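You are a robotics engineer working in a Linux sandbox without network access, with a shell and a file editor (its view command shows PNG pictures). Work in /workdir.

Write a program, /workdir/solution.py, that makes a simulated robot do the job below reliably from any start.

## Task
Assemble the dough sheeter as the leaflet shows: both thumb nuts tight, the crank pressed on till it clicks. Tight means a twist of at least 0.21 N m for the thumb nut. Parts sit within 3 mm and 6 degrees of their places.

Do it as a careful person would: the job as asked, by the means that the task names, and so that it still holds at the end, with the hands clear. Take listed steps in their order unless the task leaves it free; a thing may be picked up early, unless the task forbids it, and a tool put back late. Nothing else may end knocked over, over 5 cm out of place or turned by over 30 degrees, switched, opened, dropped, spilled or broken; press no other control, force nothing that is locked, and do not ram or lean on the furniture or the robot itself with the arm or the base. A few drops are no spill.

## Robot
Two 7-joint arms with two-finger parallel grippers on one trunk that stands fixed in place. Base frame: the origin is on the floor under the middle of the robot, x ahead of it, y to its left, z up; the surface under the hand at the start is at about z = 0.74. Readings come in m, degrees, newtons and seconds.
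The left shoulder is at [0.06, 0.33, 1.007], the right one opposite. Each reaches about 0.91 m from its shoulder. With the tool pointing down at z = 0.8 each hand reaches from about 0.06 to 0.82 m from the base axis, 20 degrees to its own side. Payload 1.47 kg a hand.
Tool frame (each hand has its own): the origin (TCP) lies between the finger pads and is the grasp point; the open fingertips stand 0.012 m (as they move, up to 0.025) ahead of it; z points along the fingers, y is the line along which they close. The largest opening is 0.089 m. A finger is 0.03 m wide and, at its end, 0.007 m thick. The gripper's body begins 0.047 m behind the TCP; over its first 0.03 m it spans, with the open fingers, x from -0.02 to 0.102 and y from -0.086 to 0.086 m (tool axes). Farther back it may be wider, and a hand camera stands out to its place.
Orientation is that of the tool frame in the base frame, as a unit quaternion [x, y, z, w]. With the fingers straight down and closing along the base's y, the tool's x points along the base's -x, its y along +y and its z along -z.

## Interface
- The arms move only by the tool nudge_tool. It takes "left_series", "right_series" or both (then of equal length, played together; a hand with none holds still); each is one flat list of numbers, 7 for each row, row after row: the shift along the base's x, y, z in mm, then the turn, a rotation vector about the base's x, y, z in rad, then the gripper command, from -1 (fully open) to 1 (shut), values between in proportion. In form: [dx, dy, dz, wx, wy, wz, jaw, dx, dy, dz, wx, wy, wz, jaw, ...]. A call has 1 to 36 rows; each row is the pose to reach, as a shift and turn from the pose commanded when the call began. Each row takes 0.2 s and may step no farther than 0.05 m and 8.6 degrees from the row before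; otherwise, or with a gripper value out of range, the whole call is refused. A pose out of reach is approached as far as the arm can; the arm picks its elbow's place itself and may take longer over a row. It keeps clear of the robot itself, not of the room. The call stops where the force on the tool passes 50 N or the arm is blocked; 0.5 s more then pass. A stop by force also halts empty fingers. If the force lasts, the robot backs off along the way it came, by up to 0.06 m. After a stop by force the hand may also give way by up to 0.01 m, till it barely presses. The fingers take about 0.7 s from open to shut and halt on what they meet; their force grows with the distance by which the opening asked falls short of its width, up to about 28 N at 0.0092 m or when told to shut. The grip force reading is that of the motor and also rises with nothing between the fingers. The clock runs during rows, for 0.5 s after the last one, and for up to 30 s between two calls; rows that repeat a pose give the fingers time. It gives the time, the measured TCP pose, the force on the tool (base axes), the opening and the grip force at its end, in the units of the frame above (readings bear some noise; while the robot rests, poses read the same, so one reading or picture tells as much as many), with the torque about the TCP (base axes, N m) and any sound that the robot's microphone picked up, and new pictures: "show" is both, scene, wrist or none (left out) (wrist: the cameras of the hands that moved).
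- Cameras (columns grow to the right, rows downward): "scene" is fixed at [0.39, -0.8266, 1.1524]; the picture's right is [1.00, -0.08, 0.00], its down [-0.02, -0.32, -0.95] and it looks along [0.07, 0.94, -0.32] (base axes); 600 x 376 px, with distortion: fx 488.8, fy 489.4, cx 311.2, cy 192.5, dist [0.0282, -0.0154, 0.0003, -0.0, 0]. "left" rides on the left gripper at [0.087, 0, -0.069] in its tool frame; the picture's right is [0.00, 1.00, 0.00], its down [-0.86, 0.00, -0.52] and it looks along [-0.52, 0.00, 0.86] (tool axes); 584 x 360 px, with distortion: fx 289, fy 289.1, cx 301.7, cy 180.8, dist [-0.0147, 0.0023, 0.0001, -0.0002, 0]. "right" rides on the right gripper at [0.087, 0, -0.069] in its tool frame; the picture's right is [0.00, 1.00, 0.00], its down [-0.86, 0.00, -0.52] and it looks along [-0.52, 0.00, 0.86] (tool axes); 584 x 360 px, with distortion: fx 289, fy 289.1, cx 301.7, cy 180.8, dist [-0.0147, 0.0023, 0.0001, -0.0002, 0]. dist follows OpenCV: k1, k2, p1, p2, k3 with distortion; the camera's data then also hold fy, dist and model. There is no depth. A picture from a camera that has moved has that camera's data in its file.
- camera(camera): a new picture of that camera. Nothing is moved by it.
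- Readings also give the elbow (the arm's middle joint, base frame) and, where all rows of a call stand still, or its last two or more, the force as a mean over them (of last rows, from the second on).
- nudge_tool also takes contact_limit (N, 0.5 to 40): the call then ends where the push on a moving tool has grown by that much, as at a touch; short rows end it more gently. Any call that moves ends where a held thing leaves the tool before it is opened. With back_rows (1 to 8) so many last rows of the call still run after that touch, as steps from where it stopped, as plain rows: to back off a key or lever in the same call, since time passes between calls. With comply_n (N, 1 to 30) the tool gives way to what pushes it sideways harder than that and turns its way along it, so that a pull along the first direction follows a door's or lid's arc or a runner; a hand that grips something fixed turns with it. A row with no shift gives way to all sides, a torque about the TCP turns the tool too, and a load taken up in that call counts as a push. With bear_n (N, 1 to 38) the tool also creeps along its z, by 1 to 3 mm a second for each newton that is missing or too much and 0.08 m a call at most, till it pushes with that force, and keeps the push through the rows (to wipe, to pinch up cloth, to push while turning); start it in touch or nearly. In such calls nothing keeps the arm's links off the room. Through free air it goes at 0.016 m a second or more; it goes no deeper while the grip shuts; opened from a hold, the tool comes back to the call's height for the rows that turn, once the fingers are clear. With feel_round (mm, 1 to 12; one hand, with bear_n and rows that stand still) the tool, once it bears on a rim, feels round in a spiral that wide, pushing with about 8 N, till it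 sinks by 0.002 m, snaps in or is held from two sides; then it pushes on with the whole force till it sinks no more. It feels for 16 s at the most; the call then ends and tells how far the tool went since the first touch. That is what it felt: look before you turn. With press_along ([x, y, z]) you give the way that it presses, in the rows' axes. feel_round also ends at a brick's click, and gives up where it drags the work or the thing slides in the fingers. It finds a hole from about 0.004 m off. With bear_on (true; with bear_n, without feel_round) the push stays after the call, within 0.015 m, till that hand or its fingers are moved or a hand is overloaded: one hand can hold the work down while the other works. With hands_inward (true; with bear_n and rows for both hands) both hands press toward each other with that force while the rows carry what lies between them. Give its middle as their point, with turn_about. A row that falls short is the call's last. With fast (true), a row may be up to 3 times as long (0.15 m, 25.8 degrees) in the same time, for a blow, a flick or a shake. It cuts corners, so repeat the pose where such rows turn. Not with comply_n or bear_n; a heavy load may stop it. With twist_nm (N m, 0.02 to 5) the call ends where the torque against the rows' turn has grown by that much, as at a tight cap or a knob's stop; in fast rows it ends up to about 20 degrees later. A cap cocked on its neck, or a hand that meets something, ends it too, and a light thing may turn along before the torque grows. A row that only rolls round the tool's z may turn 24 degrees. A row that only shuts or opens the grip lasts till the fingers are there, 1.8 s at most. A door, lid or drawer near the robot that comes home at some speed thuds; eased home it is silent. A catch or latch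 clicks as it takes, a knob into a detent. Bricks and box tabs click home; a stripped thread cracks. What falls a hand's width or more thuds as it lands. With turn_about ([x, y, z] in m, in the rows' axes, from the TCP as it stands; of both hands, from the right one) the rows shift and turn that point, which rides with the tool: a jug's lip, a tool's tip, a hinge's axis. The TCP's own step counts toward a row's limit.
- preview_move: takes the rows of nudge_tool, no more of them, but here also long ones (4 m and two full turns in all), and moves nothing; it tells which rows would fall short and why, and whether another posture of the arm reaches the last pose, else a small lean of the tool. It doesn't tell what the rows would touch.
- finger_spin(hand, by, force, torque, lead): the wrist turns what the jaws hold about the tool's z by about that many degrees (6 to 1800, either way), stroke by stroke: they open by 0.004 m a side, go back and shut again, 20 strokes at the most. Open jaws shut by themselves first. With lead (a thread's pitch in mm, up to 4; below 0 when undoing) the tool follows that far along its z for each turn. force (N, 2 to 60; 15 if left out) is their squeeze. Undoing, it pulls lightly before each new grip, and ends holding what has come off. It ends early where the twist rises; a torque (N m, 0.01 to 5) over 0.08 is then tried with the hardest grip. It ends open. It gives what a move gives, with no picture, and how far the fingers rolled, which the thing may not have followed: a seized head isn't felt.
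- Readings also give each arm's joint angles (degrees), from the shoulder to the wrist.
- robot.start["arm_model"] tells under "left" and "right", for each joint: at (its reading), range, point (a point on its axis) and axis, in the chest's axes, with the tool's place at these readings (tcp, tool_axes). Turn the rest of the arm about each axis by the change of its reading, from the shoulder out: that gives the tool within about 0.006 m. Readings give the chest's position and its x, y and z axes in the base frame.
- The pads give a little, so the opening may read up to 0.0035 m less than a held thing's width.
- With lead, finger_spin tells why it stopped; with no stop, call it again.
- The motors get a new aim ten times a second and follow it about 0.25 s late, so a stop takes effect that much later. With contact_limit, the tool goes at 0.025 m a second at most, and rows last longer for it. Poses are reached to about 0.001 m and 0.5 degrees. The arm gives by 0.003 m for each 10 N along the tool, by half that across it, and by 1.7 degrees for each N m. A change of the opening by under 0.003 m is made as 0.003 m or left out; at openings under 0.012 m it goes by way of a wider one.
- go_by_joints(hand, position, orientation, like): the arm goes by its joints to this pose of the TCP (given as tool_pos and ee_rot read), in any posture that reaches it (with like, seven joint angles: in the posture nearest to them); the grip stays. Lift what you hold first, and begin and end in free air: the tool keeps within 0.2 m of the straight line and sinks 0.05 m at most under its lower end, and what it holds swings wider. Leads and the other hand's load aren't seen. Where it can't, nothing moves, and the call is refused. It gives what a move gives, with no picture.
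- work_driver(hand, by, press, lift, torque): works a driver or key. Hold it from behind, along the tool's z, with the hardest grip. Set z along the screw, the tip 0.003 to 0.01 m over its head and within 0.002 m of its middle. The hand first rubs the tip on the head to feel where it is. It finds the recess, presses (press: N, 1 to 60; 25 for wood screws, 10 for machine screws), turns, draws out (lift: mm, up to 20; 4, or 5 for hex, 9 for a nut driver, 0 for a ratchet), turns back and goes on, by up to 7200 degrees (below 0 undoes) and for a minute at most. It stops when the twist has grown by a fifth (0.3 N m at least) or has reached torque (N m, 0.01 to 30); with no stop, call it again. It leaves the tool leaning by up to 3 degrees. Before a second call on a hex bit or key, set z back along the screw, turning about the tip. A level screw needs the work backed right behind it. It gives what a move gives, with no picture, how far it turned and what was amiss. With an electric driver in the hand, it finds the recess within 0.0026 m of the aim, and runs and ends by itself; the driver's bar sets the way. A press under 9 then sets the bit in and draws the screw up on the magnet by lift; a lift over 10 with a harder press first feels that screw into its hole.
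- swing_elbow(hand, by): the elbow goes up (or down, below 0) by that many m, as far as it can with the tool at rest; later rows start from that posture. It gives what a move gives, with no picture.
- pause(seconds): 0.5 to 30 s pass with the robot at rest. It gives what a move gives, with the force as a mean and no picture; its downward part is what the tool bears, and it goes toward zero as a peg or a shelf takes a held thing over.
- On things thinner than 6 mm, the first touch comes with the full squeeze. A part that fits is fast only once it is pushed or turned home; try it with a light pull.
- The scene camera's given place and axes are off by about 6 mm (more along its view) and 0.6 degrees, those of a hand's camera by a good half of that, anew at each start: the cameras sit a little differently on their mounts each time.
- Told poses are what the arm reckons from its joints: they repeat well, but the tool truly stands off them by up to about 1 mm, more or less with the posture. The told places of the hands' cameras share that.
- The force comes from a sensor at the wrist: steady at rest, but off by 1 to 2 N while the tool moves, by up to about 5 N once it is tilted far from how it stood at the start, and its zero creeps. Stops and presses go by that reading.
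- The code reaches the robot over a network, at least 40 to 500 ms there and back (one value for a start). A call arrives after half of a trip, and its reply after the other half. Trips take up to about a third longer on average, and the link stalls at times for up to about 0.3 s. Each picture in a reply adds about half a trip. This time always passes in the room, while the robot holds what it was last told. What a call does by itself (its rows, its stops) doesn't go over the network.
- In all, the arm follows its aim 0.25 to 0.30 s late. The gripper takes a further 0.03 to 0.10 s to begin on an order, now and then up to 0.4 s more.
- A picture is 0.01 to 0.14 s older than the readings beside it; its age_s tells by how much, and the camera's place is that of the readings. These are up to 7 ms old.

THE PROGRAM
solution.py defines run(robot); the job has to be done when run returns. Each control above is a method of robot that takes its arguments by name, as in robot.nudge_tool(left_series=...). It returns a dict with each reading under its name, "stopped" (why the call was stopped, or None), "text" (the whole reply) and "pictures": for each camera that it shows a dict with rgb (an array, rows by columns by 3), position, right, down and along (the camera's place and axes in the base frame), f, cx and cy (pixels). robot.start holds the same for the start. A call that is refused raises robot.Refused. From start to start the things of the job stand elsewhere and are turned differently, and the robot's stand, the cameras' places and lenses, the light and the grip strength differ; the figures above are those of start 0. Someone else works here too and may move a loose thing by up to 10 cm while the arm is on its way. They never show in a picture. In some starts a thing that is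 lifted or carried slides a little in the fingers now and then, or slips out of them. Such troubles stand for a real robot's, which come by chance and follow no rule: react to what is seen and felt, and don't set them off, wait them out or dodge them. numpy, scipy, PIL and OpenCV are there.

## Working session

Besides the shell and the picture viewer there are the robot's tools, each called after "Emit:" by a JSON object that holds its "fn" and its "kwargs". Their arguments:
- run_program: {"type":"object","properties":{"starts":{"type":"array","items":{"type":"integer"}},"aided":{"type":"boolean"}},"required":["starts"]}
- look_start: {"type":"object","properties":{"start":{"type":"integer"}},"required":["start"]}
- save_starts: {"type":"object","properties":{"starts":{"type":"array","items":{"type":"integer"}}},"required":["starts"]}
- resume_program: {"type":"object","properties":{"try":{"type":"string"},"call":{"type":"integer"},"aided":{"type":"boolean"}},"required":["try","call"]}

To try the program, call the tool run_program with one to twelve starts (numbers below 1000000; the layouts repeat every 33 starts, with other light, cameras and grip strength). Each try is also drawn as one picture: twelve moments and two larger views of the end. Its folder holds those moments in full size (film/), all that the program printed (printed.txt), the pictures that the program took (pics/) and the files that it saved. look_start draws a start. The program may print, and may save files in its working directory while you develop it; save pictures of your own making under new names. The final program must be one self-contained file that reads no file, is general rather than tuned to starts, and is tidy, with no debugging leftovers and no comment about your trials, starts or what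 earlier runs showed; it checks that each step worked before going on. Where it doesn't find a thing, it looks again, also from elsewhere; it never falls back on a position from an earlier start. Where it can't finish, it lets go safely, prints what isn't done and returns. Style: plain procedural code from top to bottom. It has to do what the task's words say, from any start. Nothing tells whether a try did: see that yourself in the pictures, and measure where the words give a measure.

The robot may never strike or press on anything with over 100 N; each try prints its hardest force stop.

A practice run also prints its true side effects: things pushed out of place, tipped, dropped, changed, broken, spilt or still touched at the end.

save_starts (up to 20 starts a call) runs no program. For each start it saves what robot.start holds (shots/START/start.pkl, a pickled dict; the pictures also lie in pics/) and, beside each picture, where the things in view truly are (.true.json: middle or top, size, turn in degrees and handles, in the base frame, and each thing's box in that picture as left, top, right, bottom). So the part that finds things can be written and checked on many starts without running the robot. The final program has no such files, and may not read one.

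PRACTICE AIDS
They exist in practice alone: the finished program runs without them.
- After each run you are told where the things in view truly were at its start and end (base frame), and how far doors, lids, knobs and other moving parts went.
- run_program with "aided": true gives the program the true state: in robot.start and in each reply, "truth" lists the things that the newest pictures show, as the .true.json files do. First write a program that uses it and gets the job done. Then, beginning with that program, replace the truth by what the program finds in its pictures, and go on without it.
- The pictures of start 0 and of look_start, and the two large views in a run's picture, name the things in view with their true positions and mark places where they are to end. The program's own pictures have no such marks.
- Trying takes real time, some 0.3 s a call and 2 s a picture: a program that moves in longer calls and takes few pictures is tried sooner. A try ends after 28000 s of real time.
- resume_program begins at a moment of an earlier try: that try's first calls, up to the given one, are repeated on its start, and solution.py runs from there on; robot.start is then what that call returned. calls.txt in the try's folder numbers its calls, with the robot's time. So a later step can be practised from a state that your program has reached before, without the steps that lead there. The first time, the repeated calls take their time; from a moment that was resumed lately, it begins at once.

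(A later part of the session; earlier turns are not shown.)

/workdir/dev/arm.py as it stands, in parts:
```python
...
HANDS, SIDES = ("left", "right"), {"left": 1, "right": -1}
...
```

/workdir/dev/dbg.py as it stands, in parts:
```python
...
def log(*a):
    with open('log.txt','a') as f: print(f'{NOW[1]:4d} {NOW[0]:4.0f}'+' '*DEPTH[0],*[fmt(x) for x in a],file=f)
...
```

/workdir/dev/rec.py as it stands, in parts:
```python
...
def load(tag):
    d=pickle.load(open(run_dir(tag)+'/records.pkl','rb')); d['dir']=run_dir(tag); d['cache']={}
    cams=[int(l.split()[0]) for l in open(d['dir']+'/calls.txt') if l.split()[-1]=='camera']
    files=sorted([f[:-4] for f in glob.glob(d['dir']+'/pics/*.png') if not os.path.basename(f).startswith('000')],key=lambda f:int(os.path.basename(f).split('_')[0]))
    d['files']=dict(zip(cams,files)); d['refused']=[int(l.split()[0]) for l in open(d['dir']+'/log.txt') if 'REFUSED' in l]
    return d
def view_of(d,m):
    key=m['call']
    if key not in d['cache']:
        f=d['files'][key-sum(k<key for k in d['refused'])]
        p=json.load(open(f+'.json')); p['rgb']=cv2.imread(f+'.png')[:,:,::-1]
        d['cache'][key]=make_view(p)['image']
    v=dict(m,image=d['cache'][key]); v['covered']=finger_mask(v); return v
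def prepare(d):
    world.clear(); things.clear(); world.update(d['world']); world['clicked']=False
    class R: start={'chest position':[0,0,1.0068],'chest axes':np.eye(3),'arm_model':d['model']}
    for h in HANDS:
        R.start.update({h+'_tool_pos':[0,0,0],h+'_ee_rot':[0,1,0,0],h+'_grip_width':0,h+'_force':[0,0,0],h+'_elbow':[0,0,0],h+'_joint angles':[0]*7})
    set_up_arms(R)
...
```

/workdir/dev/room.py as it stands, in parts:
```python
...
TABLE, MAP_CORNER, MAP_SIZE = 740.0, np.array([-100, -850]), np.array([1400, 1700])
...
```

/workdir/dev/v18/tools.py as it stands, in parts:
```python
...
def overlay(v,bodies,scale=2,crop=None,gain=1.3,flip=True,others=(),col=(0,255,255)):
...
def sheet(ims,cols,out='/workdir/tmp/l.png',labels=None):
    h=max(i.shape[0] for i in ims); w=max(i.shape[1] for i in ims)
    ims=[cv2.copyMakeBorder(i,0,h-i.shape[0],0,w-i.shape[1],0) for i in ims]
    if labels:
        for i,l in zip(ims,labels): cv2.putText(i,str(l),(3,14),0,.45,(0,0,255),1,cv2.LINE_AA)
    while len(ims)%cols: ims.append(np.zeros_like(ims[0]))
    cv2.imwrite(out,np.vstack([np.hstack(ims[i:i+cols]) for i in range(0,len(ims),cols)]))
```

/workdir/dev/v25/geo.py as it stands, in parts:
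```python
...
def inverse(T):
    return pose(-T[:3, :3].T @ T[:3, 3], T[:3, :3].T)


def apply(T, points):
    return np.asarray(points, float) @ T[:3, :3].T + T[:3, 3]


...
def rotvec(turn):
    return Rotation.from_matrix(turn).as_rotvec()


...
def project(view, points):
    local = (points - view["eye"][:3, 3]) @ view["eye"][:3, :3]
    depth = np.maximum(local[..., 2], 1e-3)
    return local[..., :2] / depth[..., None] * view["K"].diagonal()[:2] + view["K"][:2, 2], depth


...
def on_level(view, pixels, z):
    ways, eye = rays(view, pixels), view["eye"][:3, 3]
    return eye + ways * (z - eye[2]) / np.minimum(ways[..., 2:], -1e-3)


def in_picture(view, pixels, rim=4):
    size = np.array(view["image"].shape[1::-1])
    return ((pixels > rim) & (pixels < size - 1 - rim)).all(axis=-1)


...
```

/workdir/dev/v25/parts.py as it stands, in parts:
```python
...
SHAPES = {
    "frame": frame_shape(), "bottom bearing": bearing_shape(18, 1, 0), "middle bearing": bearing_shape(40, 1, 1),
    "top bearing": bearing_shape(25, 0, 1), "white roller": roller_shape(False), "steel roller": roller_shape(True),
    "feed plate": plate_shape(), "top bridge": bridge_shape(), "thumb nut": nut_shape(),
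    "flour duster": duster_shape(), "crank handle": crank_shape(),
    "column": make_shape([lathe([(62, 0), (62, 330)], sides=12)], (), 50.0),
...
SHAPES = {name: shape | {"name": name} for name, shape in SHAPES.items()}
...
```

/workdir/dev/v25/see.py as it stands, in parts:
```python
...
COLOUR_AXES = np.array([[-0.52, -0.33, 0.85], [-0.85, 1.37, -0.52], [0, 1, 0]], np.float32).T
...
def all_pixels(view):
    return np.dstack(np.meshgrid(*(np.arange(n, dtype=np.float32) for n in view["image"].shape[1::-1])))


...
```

```bash
cd /workdir/dev; export OMP_NUM_THREADS=1 OPENBLAS_NUM_THREADS=1; grep -n "feed plate" ../runs/026_start116/log.txt | head -8 | cut -c1-330; echo; awk '$1>=195 && $1<=303' ../runs/026_start118/log.txt | grep -v "refind frame" | cut -c1-230 | head -60; python3 rec.py 26_116 "450:feed plate" "465:feed plate" "488:feed plate"; cp ../tmp/l.png ../tmp/l1.png
```

```text
294: 410  716 install: feed plate <59.5 0.0 69.0|0 0 0>
295: 410  716  inspect: feed plate<-0.2 -340.7 14.8|-0 -0 -0>s0.40
296: 419  730   search feed plate<-0.3 -340.5 14.4|-0 -0 -0>s0.41 True err[-0.2 0.1 -1.2]t0
297: 419  730   refind feed plate (416, 419) [-0.1 0.2 -0.4 -0.4 -0.6 0.1] 0.48 err[-0.2 0.2 -1.3]t0
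299: 419  730  plan feed plate<-0.3 -340.5 14.4|-0 -0 -0>s0.41 <59.5 0.0 69.0|0 0 0> -> (right c0.6 grip(w4 c0.6 tip[0.0 57.8 6.8] z[0.0 0.0 -1.0]) tool<-0.2 -282.8 45.7|180 -0 0> spot=None)
300: 419  730  pick_up: right feed plate<-0.3 -340.5 14.4|-0 -0 -0>s0.41 <-0.3 -340.5 14.4|-0 -0 -0> grip(w4 c0.6 tip[0.0 57.8 6.8] z[0.0 0.0 -1.0])
301: 423  738   refind feed plate (423) [0.7 0.2 0.9 -0.1 -0.1 0.1] 0.48 err[0.5 0.3 -0.3]t0
308: 432  753   refind feed plate (432) [0.1 -0.3 0.2 -0.1 -0.2 0.1] 0.50 err[0.2 0.4 0.2]t0

 203  346   search middle bearing<213.7 -144.3 -0.7|90 -9 -9>s0.34 True err[439.7 -301.0 1.3]t90
 203  346   refind middle bearing (199, 203) [0.1 0.3 0.2 0.5 -1.9 -0.4] 0.07 err[433.5 -304.2 3.8]t90
 207  359   >>  TOUCH right at [207.4 -181.2 129.4] F [-0.1 -0.5 0.2] w 88.80
 207  359   travel right <207.3 -181.2 89.8|-120 120 14> -> False
 211  368   search middle bearing<212.6 -146.7 1.0|-82 14 -5>s0.28 False err[438.6 -303.4 2.9]t90
 211  368   refind middle bearing (199, 203, 211) [5.6 0.3 -6.4 0.7 -0.0 0.6] 0.13 err[439.0 -304.3 -2.8]t90
 211  368   lose middle bearing<207.4 -147.8 1.7|6 128 109>s0.39 -> None
 211  368   find (middle bearing) -> (middle bearing<371.8 -216.0 5.2|-48 89 44>s0.55)
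 211  368  =inspect False
 211  368  follow_frame:
 222  388  =follow_frame None
 222  388  inspect: middle bearing<371.9 -215.2 5.2|-48 89 44>s0.55
 227  400   falls_short right [9.2 57.5 -5.3 52.2 19.6 61.8 -61.2] <348.3 -238.8 93.5|-64 154 8> right hand would fall short: row 5, 6, 7, 8, 9, 10, 11 (row 5: the arm is stretched; short by 0.011 m and 3.0 degrees; another postur
 229  405   by_joints right <107.5 -274.7 347.1|179 16 0> -> None
 229  405   straighten right -> None
 232  412   search middle bearing<395.7 -172.5 -0.8|3 117 125>s0.21 False err[461.6 -490.0 -19.9]t0
 232  412   refind middle bearing (226, 232) [0.4 0.7 -0.2 0.3 -0.8 -0.1] -0.18 err[438.2 -532.0 -14.2]t0
 235  415   search middle bearing<391.3 -176.8 -0.8|60 -78 -70>s0.18 False err[457.1 -494.3 -19.9]t0
 235  415   refind middle bearing (226, 232, 235) [0.6 0.5 -0.6 0.5 -0.6 -0.1] -0.16 err[438.4 -532.2 -14.5]t0
 235  415   lose middle bearing<371.9 -215.2 5.2|-48 89 44>s0.55 -> None
 235  415   find (middle bearing) -> ()
 235  415  =inspect False
 235  415  hunt: middle bearing
 241  426   find (middle bearing) -> ()
 253  444   find (middle bearing) -> (middle bearing<228.6 -140.2 2.1|17 120 130>s0.28)
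 253  444  =hunt True
 253  444  inspect: middle bearing<228.6 -140.2 2.1|17 120 130>s0.28
 263  464   search middle bearing<229.9 -144.3 3.2|62 -93 -71>s0.23 False err[455.8 -301.7 5.1]t90
 263  464   refind middle bearing (258, 263) [-0.4 0.4 0.7 -1.8 -3.0 1.5] 0.12 err[454.1 -297.2 4.7]t90
 268  476   search middle bearing<232.5 -145.2 2.3|-84 -56 58>s0.25 False err[458.3 -302.6 4.2]t90
 268  476   refind middle bearing (258, 263, 268) [0.2 0.5 -0.6 -1.5 -1.9 0.8] 0.16 err[454.7 -297.1 3.5]t90
 268  476   lose middle bearing<228.6 -140.2 2.1|17 120 130>s0.28 -> None
 268  476   find (middle bearing) -> (middle bearing<392.3 -45.1 51.4|-153 -51 27>s0.50)
 268  476  =inspect False
 268  476  inspect: middle bearing<392.3 -45.1 51.4|-153 -51 27>s0.50
 268  476   look_at right [817.3 -15.6 804.3] 190 30 () middle bearing<392.3 -45.1 51.4|-153 -51 27>s0.50 -> None
 268  476   look_at right [817.3 -15.6 804.3] 190 30 () middle bearing<392.3 -45.1 51.4|-153 -51 27>s0.50 -> None
 268  476  =inspect True
 268  476  plan middle bearing<392.3 -45.1 51.4|-153 -51 27>s0.50 <0.0 -85.0 78.0|0 0 0> -> None
 268  476  make_room: middle bearing<392.3 -45.1 51.4|-153 -51 27>s0.50
 268  476   drag_clear: middle bearing<392.3 -45.1 51.4|-153 -51 27>s0.50
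 268  476    plan_drag middle bearing<392.3 -45.1 51.4|-153 -51 27>s0.50 -> None
 268  476   =drag_clear None
 268  476  =make_room None
 268  476  inspect: middle bearing<-66.2 316.7 20.2|-0 -0 96>s0.53
 280  501   search middle bearing<-66.4 317.1 19.2|120 134 -0>s0.52 True err[-0.2 -0.1 0.3]t0
 280  501   refind middle bearing (276, 280) [-0.3 0.3 -1.0 -0.3 0.4 0.2] 0.52 err[-0.3 -0.1 0.3]t0
 280  501  =inspect True
 280  501  plan middle bearing<-66.4 317.1 19.2|120 134 -0>s0.52 <0.0 -85.0 78.0|0 0 0> -> (left c2.0 grip(w23 c0.2 tip[0.0 0.0 -10.0] z[0.0 0.0 -1.0]) tool<-66.3 317.2 34.2|120 134 -0> spot=None)
 280  501  pick_up: left middle bearing<-66.4 317.1 19.2|120 134 -0>s0.52 <-66.4 317.1 19.2|-0 0 96> grip(w23 c0.2 tip[0.0 0.0 -10.0] z[0.0 0.0 -1.0])
 284  509   refind middle bearing (284) [-0.1 0.2 0.8 -0.1 0.1 -0.5] 0.51 err[-0.3 0.2 1.1]t0
 287  514   jaws left 0 -> 23.20 F [-0.1 0.1 0.0]
 287  514   lift_off: left
 288  516   =lift_off True
 288  516  =pick_up True
 288  516  put_in: left <0.0 -85.0 78.0|0 0 0>
 288  516   choose_goal left <0.0 -85.0 78.0|0 0 0> -> (<0.0 -85.0 78.0|0 0 0>, 12.34)
 292  521   refind middle bearing (292) [0.4 -0.0 0.6 0.1 -0.2 0.2] 0.53 err[0.7 -0.3 1.8]t0
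 294  524   refind middle bearing (294) [0.2 -0.1 0.1 -0.1 0.1 0.3] 0.55 err[0.5 -0.4 2.0]t0
 294  524   line_up left <0.0 -85.0 78.0|0 0 0> -> (<0.0 -84.8 93.4|180 -1 -0>, 12.34)
```

View /workdir/tmp/l1.png

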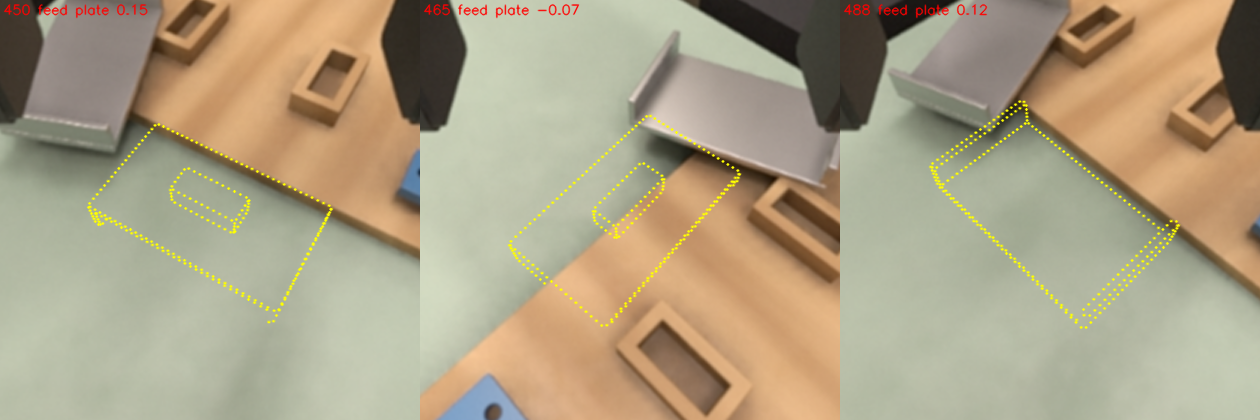

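```bash
cd /workdir/dev; export OMP_NUM_THREADS=1 OPENBLAS_NUM_THREADS=1; cat > q4.py <<'E'
from rec import *
np.set_printoptions(suppress=True,linewidth=200,precision=3)
tags=[os.path.basename(p).replace('_start','_') for p in sorted(glob.glob('/workdir/runs/02[3-6]_start*')) if os.path.exists(p+'/records.pkl')]
for tag in tags:
    d=load(tag); prepare(d)
    metas={}
    for r in d['records']:
        for m in r['views']:
            if m['call']<80: metas[m['call']]=m
    fr=[r['frame'] for r in d['records'] if r['frame'] is not None and r['views'][-1]['call']<120][-1]
    out={h:([],[]) for h in HANDS}
    for m in metas.values():
        v=view_of(d,m); px=all_pixels(v)[::4,::4]; f=(np.log(v['image']+4)@COLOUR_AXES)[::4,::4]
        p=apply(inverse(fr),on_level(v,px,TABLE)); ok=~v['covered'][::4,::4]
        tab=ok&(p[...,0]>-220)&(p[...,0]<200)&(abs(p[...,1])<560)&((abs(p[...,0]+25)>175)|(abs(p[...,1])>440))
        wd=ok&(abs(p[...,0]+25)<140)&(abs(p[...,1])<400)&(abs(p[...,1])>120)
        out[m['hand']][0].append(f[tab]); out[m['hand']][1].append(f[wd])
    s=tag
    for h in HANDS:
        t,w=(np.vstack(a) for a in out[h]); w=d['world']['wood',h]
        s+=f" | {h[0]} wood {w} green {np.median(t,0)-w} iqr {np.subtract(*np.percentile(t,[75,25],axis=0))}"
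    print(s)
E
python3 q4.py; python3 rec.py 26_118 "203:middle bearing" "235:middle bearing" "268:middle bearing"
```

```text
023_75 | l wood [-0.442  0.025  4.792] green [0.394 0.19  0.176] iqr [0.01  0.029 0.263] | r wood [-0.43   0.031  4.872] green [0.393 0.168 0.235] iqr [0.007 0.016 0.095]
023_76 | l wood [-0.43   0.011  5.098] green [0.364 0.175 0.121] iqr [0.015 0.018 0.234] | r wood [-0.437  0.016  5.087] green [0.371 0.161 0.125] iqr [0.014 0.016 0.131]
023_87 | l wood [-0.425  0.027  5.201] green [ 0.393  0.173 -0.104] iqr [0.011 0.03  0.231] | r wood [-0.439  0.034  5.067] green [0.392 0.16  0.099] iqr [0.007 0.017 0.139]
023_88 | l wood [-0.353  0.013  5.179] green [ 0.341  0.184 -0.107] iqr [0.013 0.026 0.222] | r wood [-0.448  0.011  5.034] green [0.39  0.164 0.223] iqr [0.008 0.013 0.157]
023_89 | l wood [-0.391 -0.006  5.166] green [ 0.343  0.185 -0.069] iqr [0.017 0.028 0.207] | r wood [-0.403  0.006  4.974] green [0.39  0.166 0.247] iqr [0.007 0.017 0.153]
023_94 | l wood [-0.38  -0.007  5.12 ] green [ 0.366  0.179 -0.022] iqr [0.01  0.023 0.193] | r wood [-0.395 -0.009  4.867] green [0.387 0.168 0.418] iqr [0.005 0.016 0.164]
024_121 | l wood [-0.357 -0.004  5.247] green [ 0.343  0.18  -0.11 ] iqr [0.015 0.025 0.161] | r wood [-0.436  0.004  4.997] green [0.366 0.166 0.202] iqr [0.01  0.015 0.132]
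024_74 | l wood [-0.447 -0.001  4.855] green [0.383 0.173 0.168] iqr [0.017 0.019 0.121] | r wood [-0.413  0.004  4.795] green [0.362 0.165 0.26 ] iqr [0.014 0.023 0.17 ]
024_77 | l wood [-0.47   0.012  5.124] green [ 0.348  0.178 -0.019] iqr [0.017 0.027 0.18 ] | r wood [-0.485  0.027  5.16 ] green [0.382 0.161 0.085] iqr [0.011 0.02  0.139]
024_84 | l wood [-0.386  0.012  5.018] green [0.385 0.16  0.174] iqr [0.012 0.02  0.244] | r wood [-0.341 -0.008  5.128] green [0.344 0.17  0.22 ] iqr [0.007 0.017 0.156]
024_98 | l wood [-0.421  0.014  4.938] green [0.416 0.163 0.202] iqr [0.009 0.017 0.232] | r wood [-0.441  0.005  4.97 ] green [0.408 0.157 0.293] iqr [0.008 0.014 0.115]
025_107 | l wood [-0.463  0.006  4.684] green [0.396 0.192 0.089] iqr [0.017 0.032 0.184] | r wood [-0.443 -0.005  4.981] green [0.379 0.165 0.141] iqr [0.012 0.025 0.203]
025_115 | l wood [-0.462  0.     5.027] green [0.401 0.164 0.168] iqr [0.01  0.019 0.183] | r wood [-0.418  0.01   5.072] green [0.387 0.159 0.227] iqr [0.008 0.017 0.143]
025_124 | l wood [-0.402  0.017  5.313] green [ 0.36   0.17  -0.092] iqr [0.009 0.013 0.196] | r wood [-0.482 -0.013  5.117] green [0.394 0.157 0.142] iqr [0.008 0.014 0.131]
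025_126 | l wood [-0.418  0.016  4.964] green [0.387 0.181 0.121] iqr [0.015 0.035 0.274] | r wood [-0.425  0.013  4.971] green [0.382 0.166 0.203] iqr [0.008 0.013 0.103]
025_129 | l wood [-0.361  0.054  5.02 ] green [0.394 0.174 0.069] iqr [0.009 0.03  0.255] | r wood [-0.328  0.046  4.921] green [0.368 0.172 0.239] iqr [0.006 0.013 0.195]
025_130 | l wood [-0.433 -0.002  5.255] green [ 0.342  0.179 -0.065] iqr [0.01  0.017 0.179] | r wood [-0.437 -0.01   5.242] green [0.354 0.164 0.222] iqr [0.01  0.031 0.151]
026_111 | l wood [-0.406  0.022  4.706] green [0.428 0.189 0.25 ] iqr [0.014 0.031 0.218] | r wood [-0.304  0.045  5.001] green [0.394 0.171 0.152] iqr [0.009 0.021 0.114]
026_112 | l wood [-0.451 -0.005  5.229] green [0.354 0.171 0.006] iqr [0.012 0.019 0.163] | r wood [-0.48   0.003  5.061] green [0.372 0.154 0.308] iqr [0.01  0.024 0.147]
026_113 | l wood [-0.4    0.036  5.073] green [0.366 0.173 0.051] iqr [0.013 0.022 0.205] | r wood [-0.405  0.023  4.932] green [0.393 0.159 0.341] iqr [0.008 0.018 0.127]
026_116 | l wood [-0.389  0.013  4.893] green [0.379 0.191 0.079] iqr [0.012 0.032 0.17 ] | r wood [-0.41  0.02  4.9 ] green [0.306 0.094 0.216] iqr [0.006 0.016 0.138]
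026_118 | l wood [-0.505  0.023  5.029] green [0.368 0.169 0.111] iqr [0.022 0.024 0.135] | r wood [-0.521  0.029  4.965] green [0.382 0.156 0.257] iqr [0.01 0.02 0.18]
026_163 | l wood [-0.374  0.024  4.783] green [0.387 0.191 0.197] iqr [0.013 0.032 0.171] | r wood [-0.372  0.024  4.883] green [0.402 0.169 0.287] iqr [0.009 0.021 0.125]
```

View /workdir/tmp/l.png

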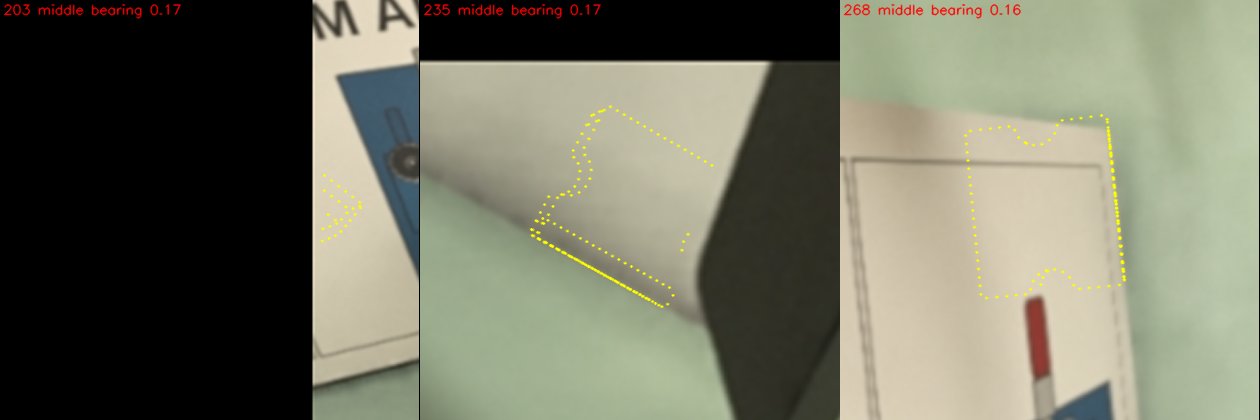

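```bash
cd /workdir/dev; export OMP_NUM_THREADS=1 OPENBLAS_NUM_THREADS=1; cat > q5.py <<'E'
from rec import *
np.set_printoptions(suppress=True,linewidth=200,precision=1)
tags=[os.path.basename(p).replace('_start','_') for p in sorted(glob.glob('/workdir/runs/0[12][0-9]_start*')) if os.path.exists(p+'/records.pkl')]
seen={}
for tag in tags:
    d=load(tag); w=d['world']
    if 'frame' not in w: continue
    fr=[r['frame'] for r in d['records'] if r['frame'] is not None and r['views'][-1]['call']<120]
    if not fr: continue
    L=w.get('leaflet'); rs=[r for r in d['records'] if r['name']=='leaflet']
    s=int(tag.split('_')[1])
    seen[s%33]=(tag,fr[-1][:2,3],None if L is None else (L[:3,3].round(0),np.degrees(rotvec(L[:3,:3]))[2].round(0)),[round(float(r['share']),2) for r in rs])
for k in sorted(seen): print(k,*seen[k])
E
python3 q5.py; awk '$1<=203' ../runs/026_start118/log.txt | grep -E "find \(|find [0-9]|middle" | cut -c1-250 | head -20
```

```text
0 017_66 [424.5  79.8] (array([672.,  37., 740.]), np.float64(15.0)) [0.66, 0.58, 0.5, 0.57]
1 017_67 [425.   30.4] (array([643., -76., 741.]), np.float64(-1.0)) [0.67, 0.65, 0.69]
2 018_68 [525.5 -19.6] (array([746., -17., 742.]), np.float64(13.0)) [0.67, 0.65]
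3 018_69 [575.3 -19.6] (array([821.,  56., 741.]), np.float64(-16.0)) [0.6, 0.65]
4 018_70 [524.8 -70.1] (array([776., -27., 740.]), np.float64(1.0)) [0.66, 0.59, 0.62]
5 018_71 [475.5 -69.6] (array([724., -63., 740.]), np.float64(6.0)) [0.66, 0.67, 0.56, 0.57, 0.6]
6 018_72 [424.8  29.8] (array([668.,  28., 740.]), np.float64(-12.0)) [0.66, 0.66, 0.57]
7 018_73 [425.1 130.3] (array([671.,  27., 741.]), np.float64(18.0)) [0.7, 0.56, 0.47]
8 025_107 [475.1  30.6] (array([694.,  12., 741.]), np.float64(-15.0)) [0.66, 0.47]
9 023_75 [475.2 -69.8] (array([726., -90., 741.]), np.float64(5.0)) [0.66, 0.47, 0.46]
10 023_76 [476.   30.9] (array([732., -48., 740.]), np.float64(-8.0)) [0.65, 0.65, 0.62, 0.43]
11 024_77 [524.9  30. ] (array([784.,  36., 740.]), np.float64(10.0)) [0.66, 0.59]
12 026_111 [424.5  29.8] (array([645., -55., 741.]), np.float64(2.0)) [0.65, 0.67, 0.63, 0.65]
13 026_112 [475.  -19.3] (array([ 723., -130.,  740.]), np.float64(21.0)) [0.59, 0.55]
14 026_113 [475.1  80.1] (array([728.,  29., 740.]), np.float64(12.0)) [0.65, 0.61]
16 025_115 [475.1  80.3] (array([717., 105., 741.]), np.float64(-11.0)) [0.68, 0.68, 0.51]
17 026_116 [425.   80.5] (array([641.,  39., 741.]), np.float64(-10.0)) [0.7, 0.61]
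18 024_84 [475.6 -69.4] (array([ 693., -148.,  740.]), np.float64(-4.0)) [0.68, 0.67, 0.62]
19 026_118 [424.9  29.9] (array([708., 113., 741.]), np.float64(-25.0)) [0.64, 0.51]
21 023_87 [474.3  30.9] (array([714.,  68., 740.]), np.float64(-7.0)) [0.69, 0.6]
22 024_121 [674.8 -19.6] (array([ 919., -138.,  740.]), np.float64(7.0)) [0.64, 0.64, 0.66]
23 023_89 [425.3 -70. ] (array([ 665., -101.,  741.]), np.float64(9.0)) [0.64, 0.58, 0.6, 0.36]
25 025_124 [624.8  30.5] (array([874.,  64., 740.]), np.float64(-7.0)) [0.63, 0.59, 0.6, 0.59]
27 025_126 [424.9 -70.1] (array([638., -80., 742.]), np.float64(2.0)) [0.68, 0.64, 0.63, 0.57]
28 023_94 [475.5 -19.1] (array([764.,  15., 741.]), np.float64(-18.0)) [0.66, 0.48]
30 025_129 [574.9 -20.1] (array([809., -82., 741.]), np.float64(-6.0)) [0.7, 0.62]
31 026_163 [425.3  29.8] (array([ 662., -104.,  742.]), np.float64(9.0)) [0.69, 0.57]
32 024_98 [625.1  30.1] (array([850., -37., 740.]), np.float64(-14.0)) [0.63, 0.62]
  77  112  find 15 -> 15
 191  326 install: middle bearing <0.0 -85.0 78.0|0 0 0>
 191  326  inspect: middle bearing<207.4 -147.8 1.7|6 128 109>s0.39
 203  346   search middle bearing<213.7 -144.3 -0.7|90 -9 -9>s0.34 True err[439.7 -301.0 1.3]t90
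 203  346   refind middle bearing (199, 203) [0.1 0.3 0.2 0.5 -1.9 -0.4] 0.07 err[433.5 -304.2 3.8]t90
```

View /workdir/runs/026_start118/film.png

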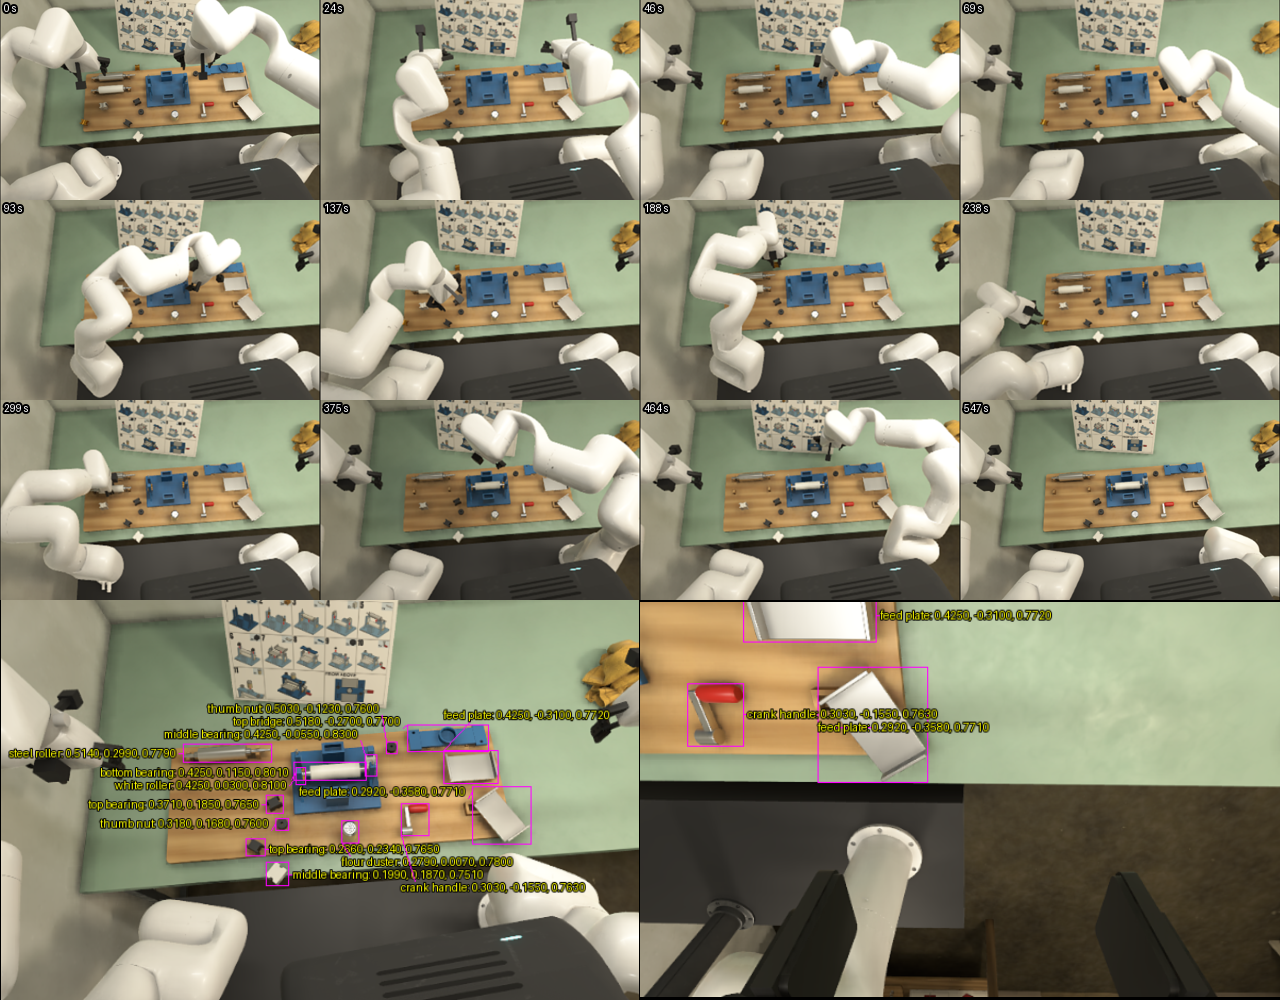

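```bash
cd /workdir/dev; export OMP_NUM_THREADS=1 OPENBLAS_NUM_THREADS=1; cat > q6.py <<'E'
from rec import *
tags='17_66 17_67 18_68 18_69 18_70 18_71 18_72 18_73 25_107 23_75 23_76 24_77 26_111 26_112 26_113 25_115 26_116 24_84 26_118 23_87 24_121 23_89 25_124 25_126 23_94 25_129 26_163 24_98'.split()
ims=[];labels=[]
for tag in tags:
    d=load(tag); rs=[r for r in d['records'] if r['name']=='leaflet']
    L=d['world']['leaflet']; ms={m['call']:m for r in rs for m in r['views']}
    best=max(ms.values(),key=lambda m: (lambda v: in_picture(v,project(v,apply(L,SHAPES['leaflet']['edges'][:,0]))[0]).mean())(view_of(d,m)))
    v=view_of(d,best)
    ims.append(cv2.resize(overlay(v,[(SHAPES['leaflet'],L)],scale=1),(320,198),interpolation=cv2.INTER_AREA)); labels.append(tag)
sheet(ims,5,labels=labels)
E
python3 q6.py
```

```text
(no output)
```

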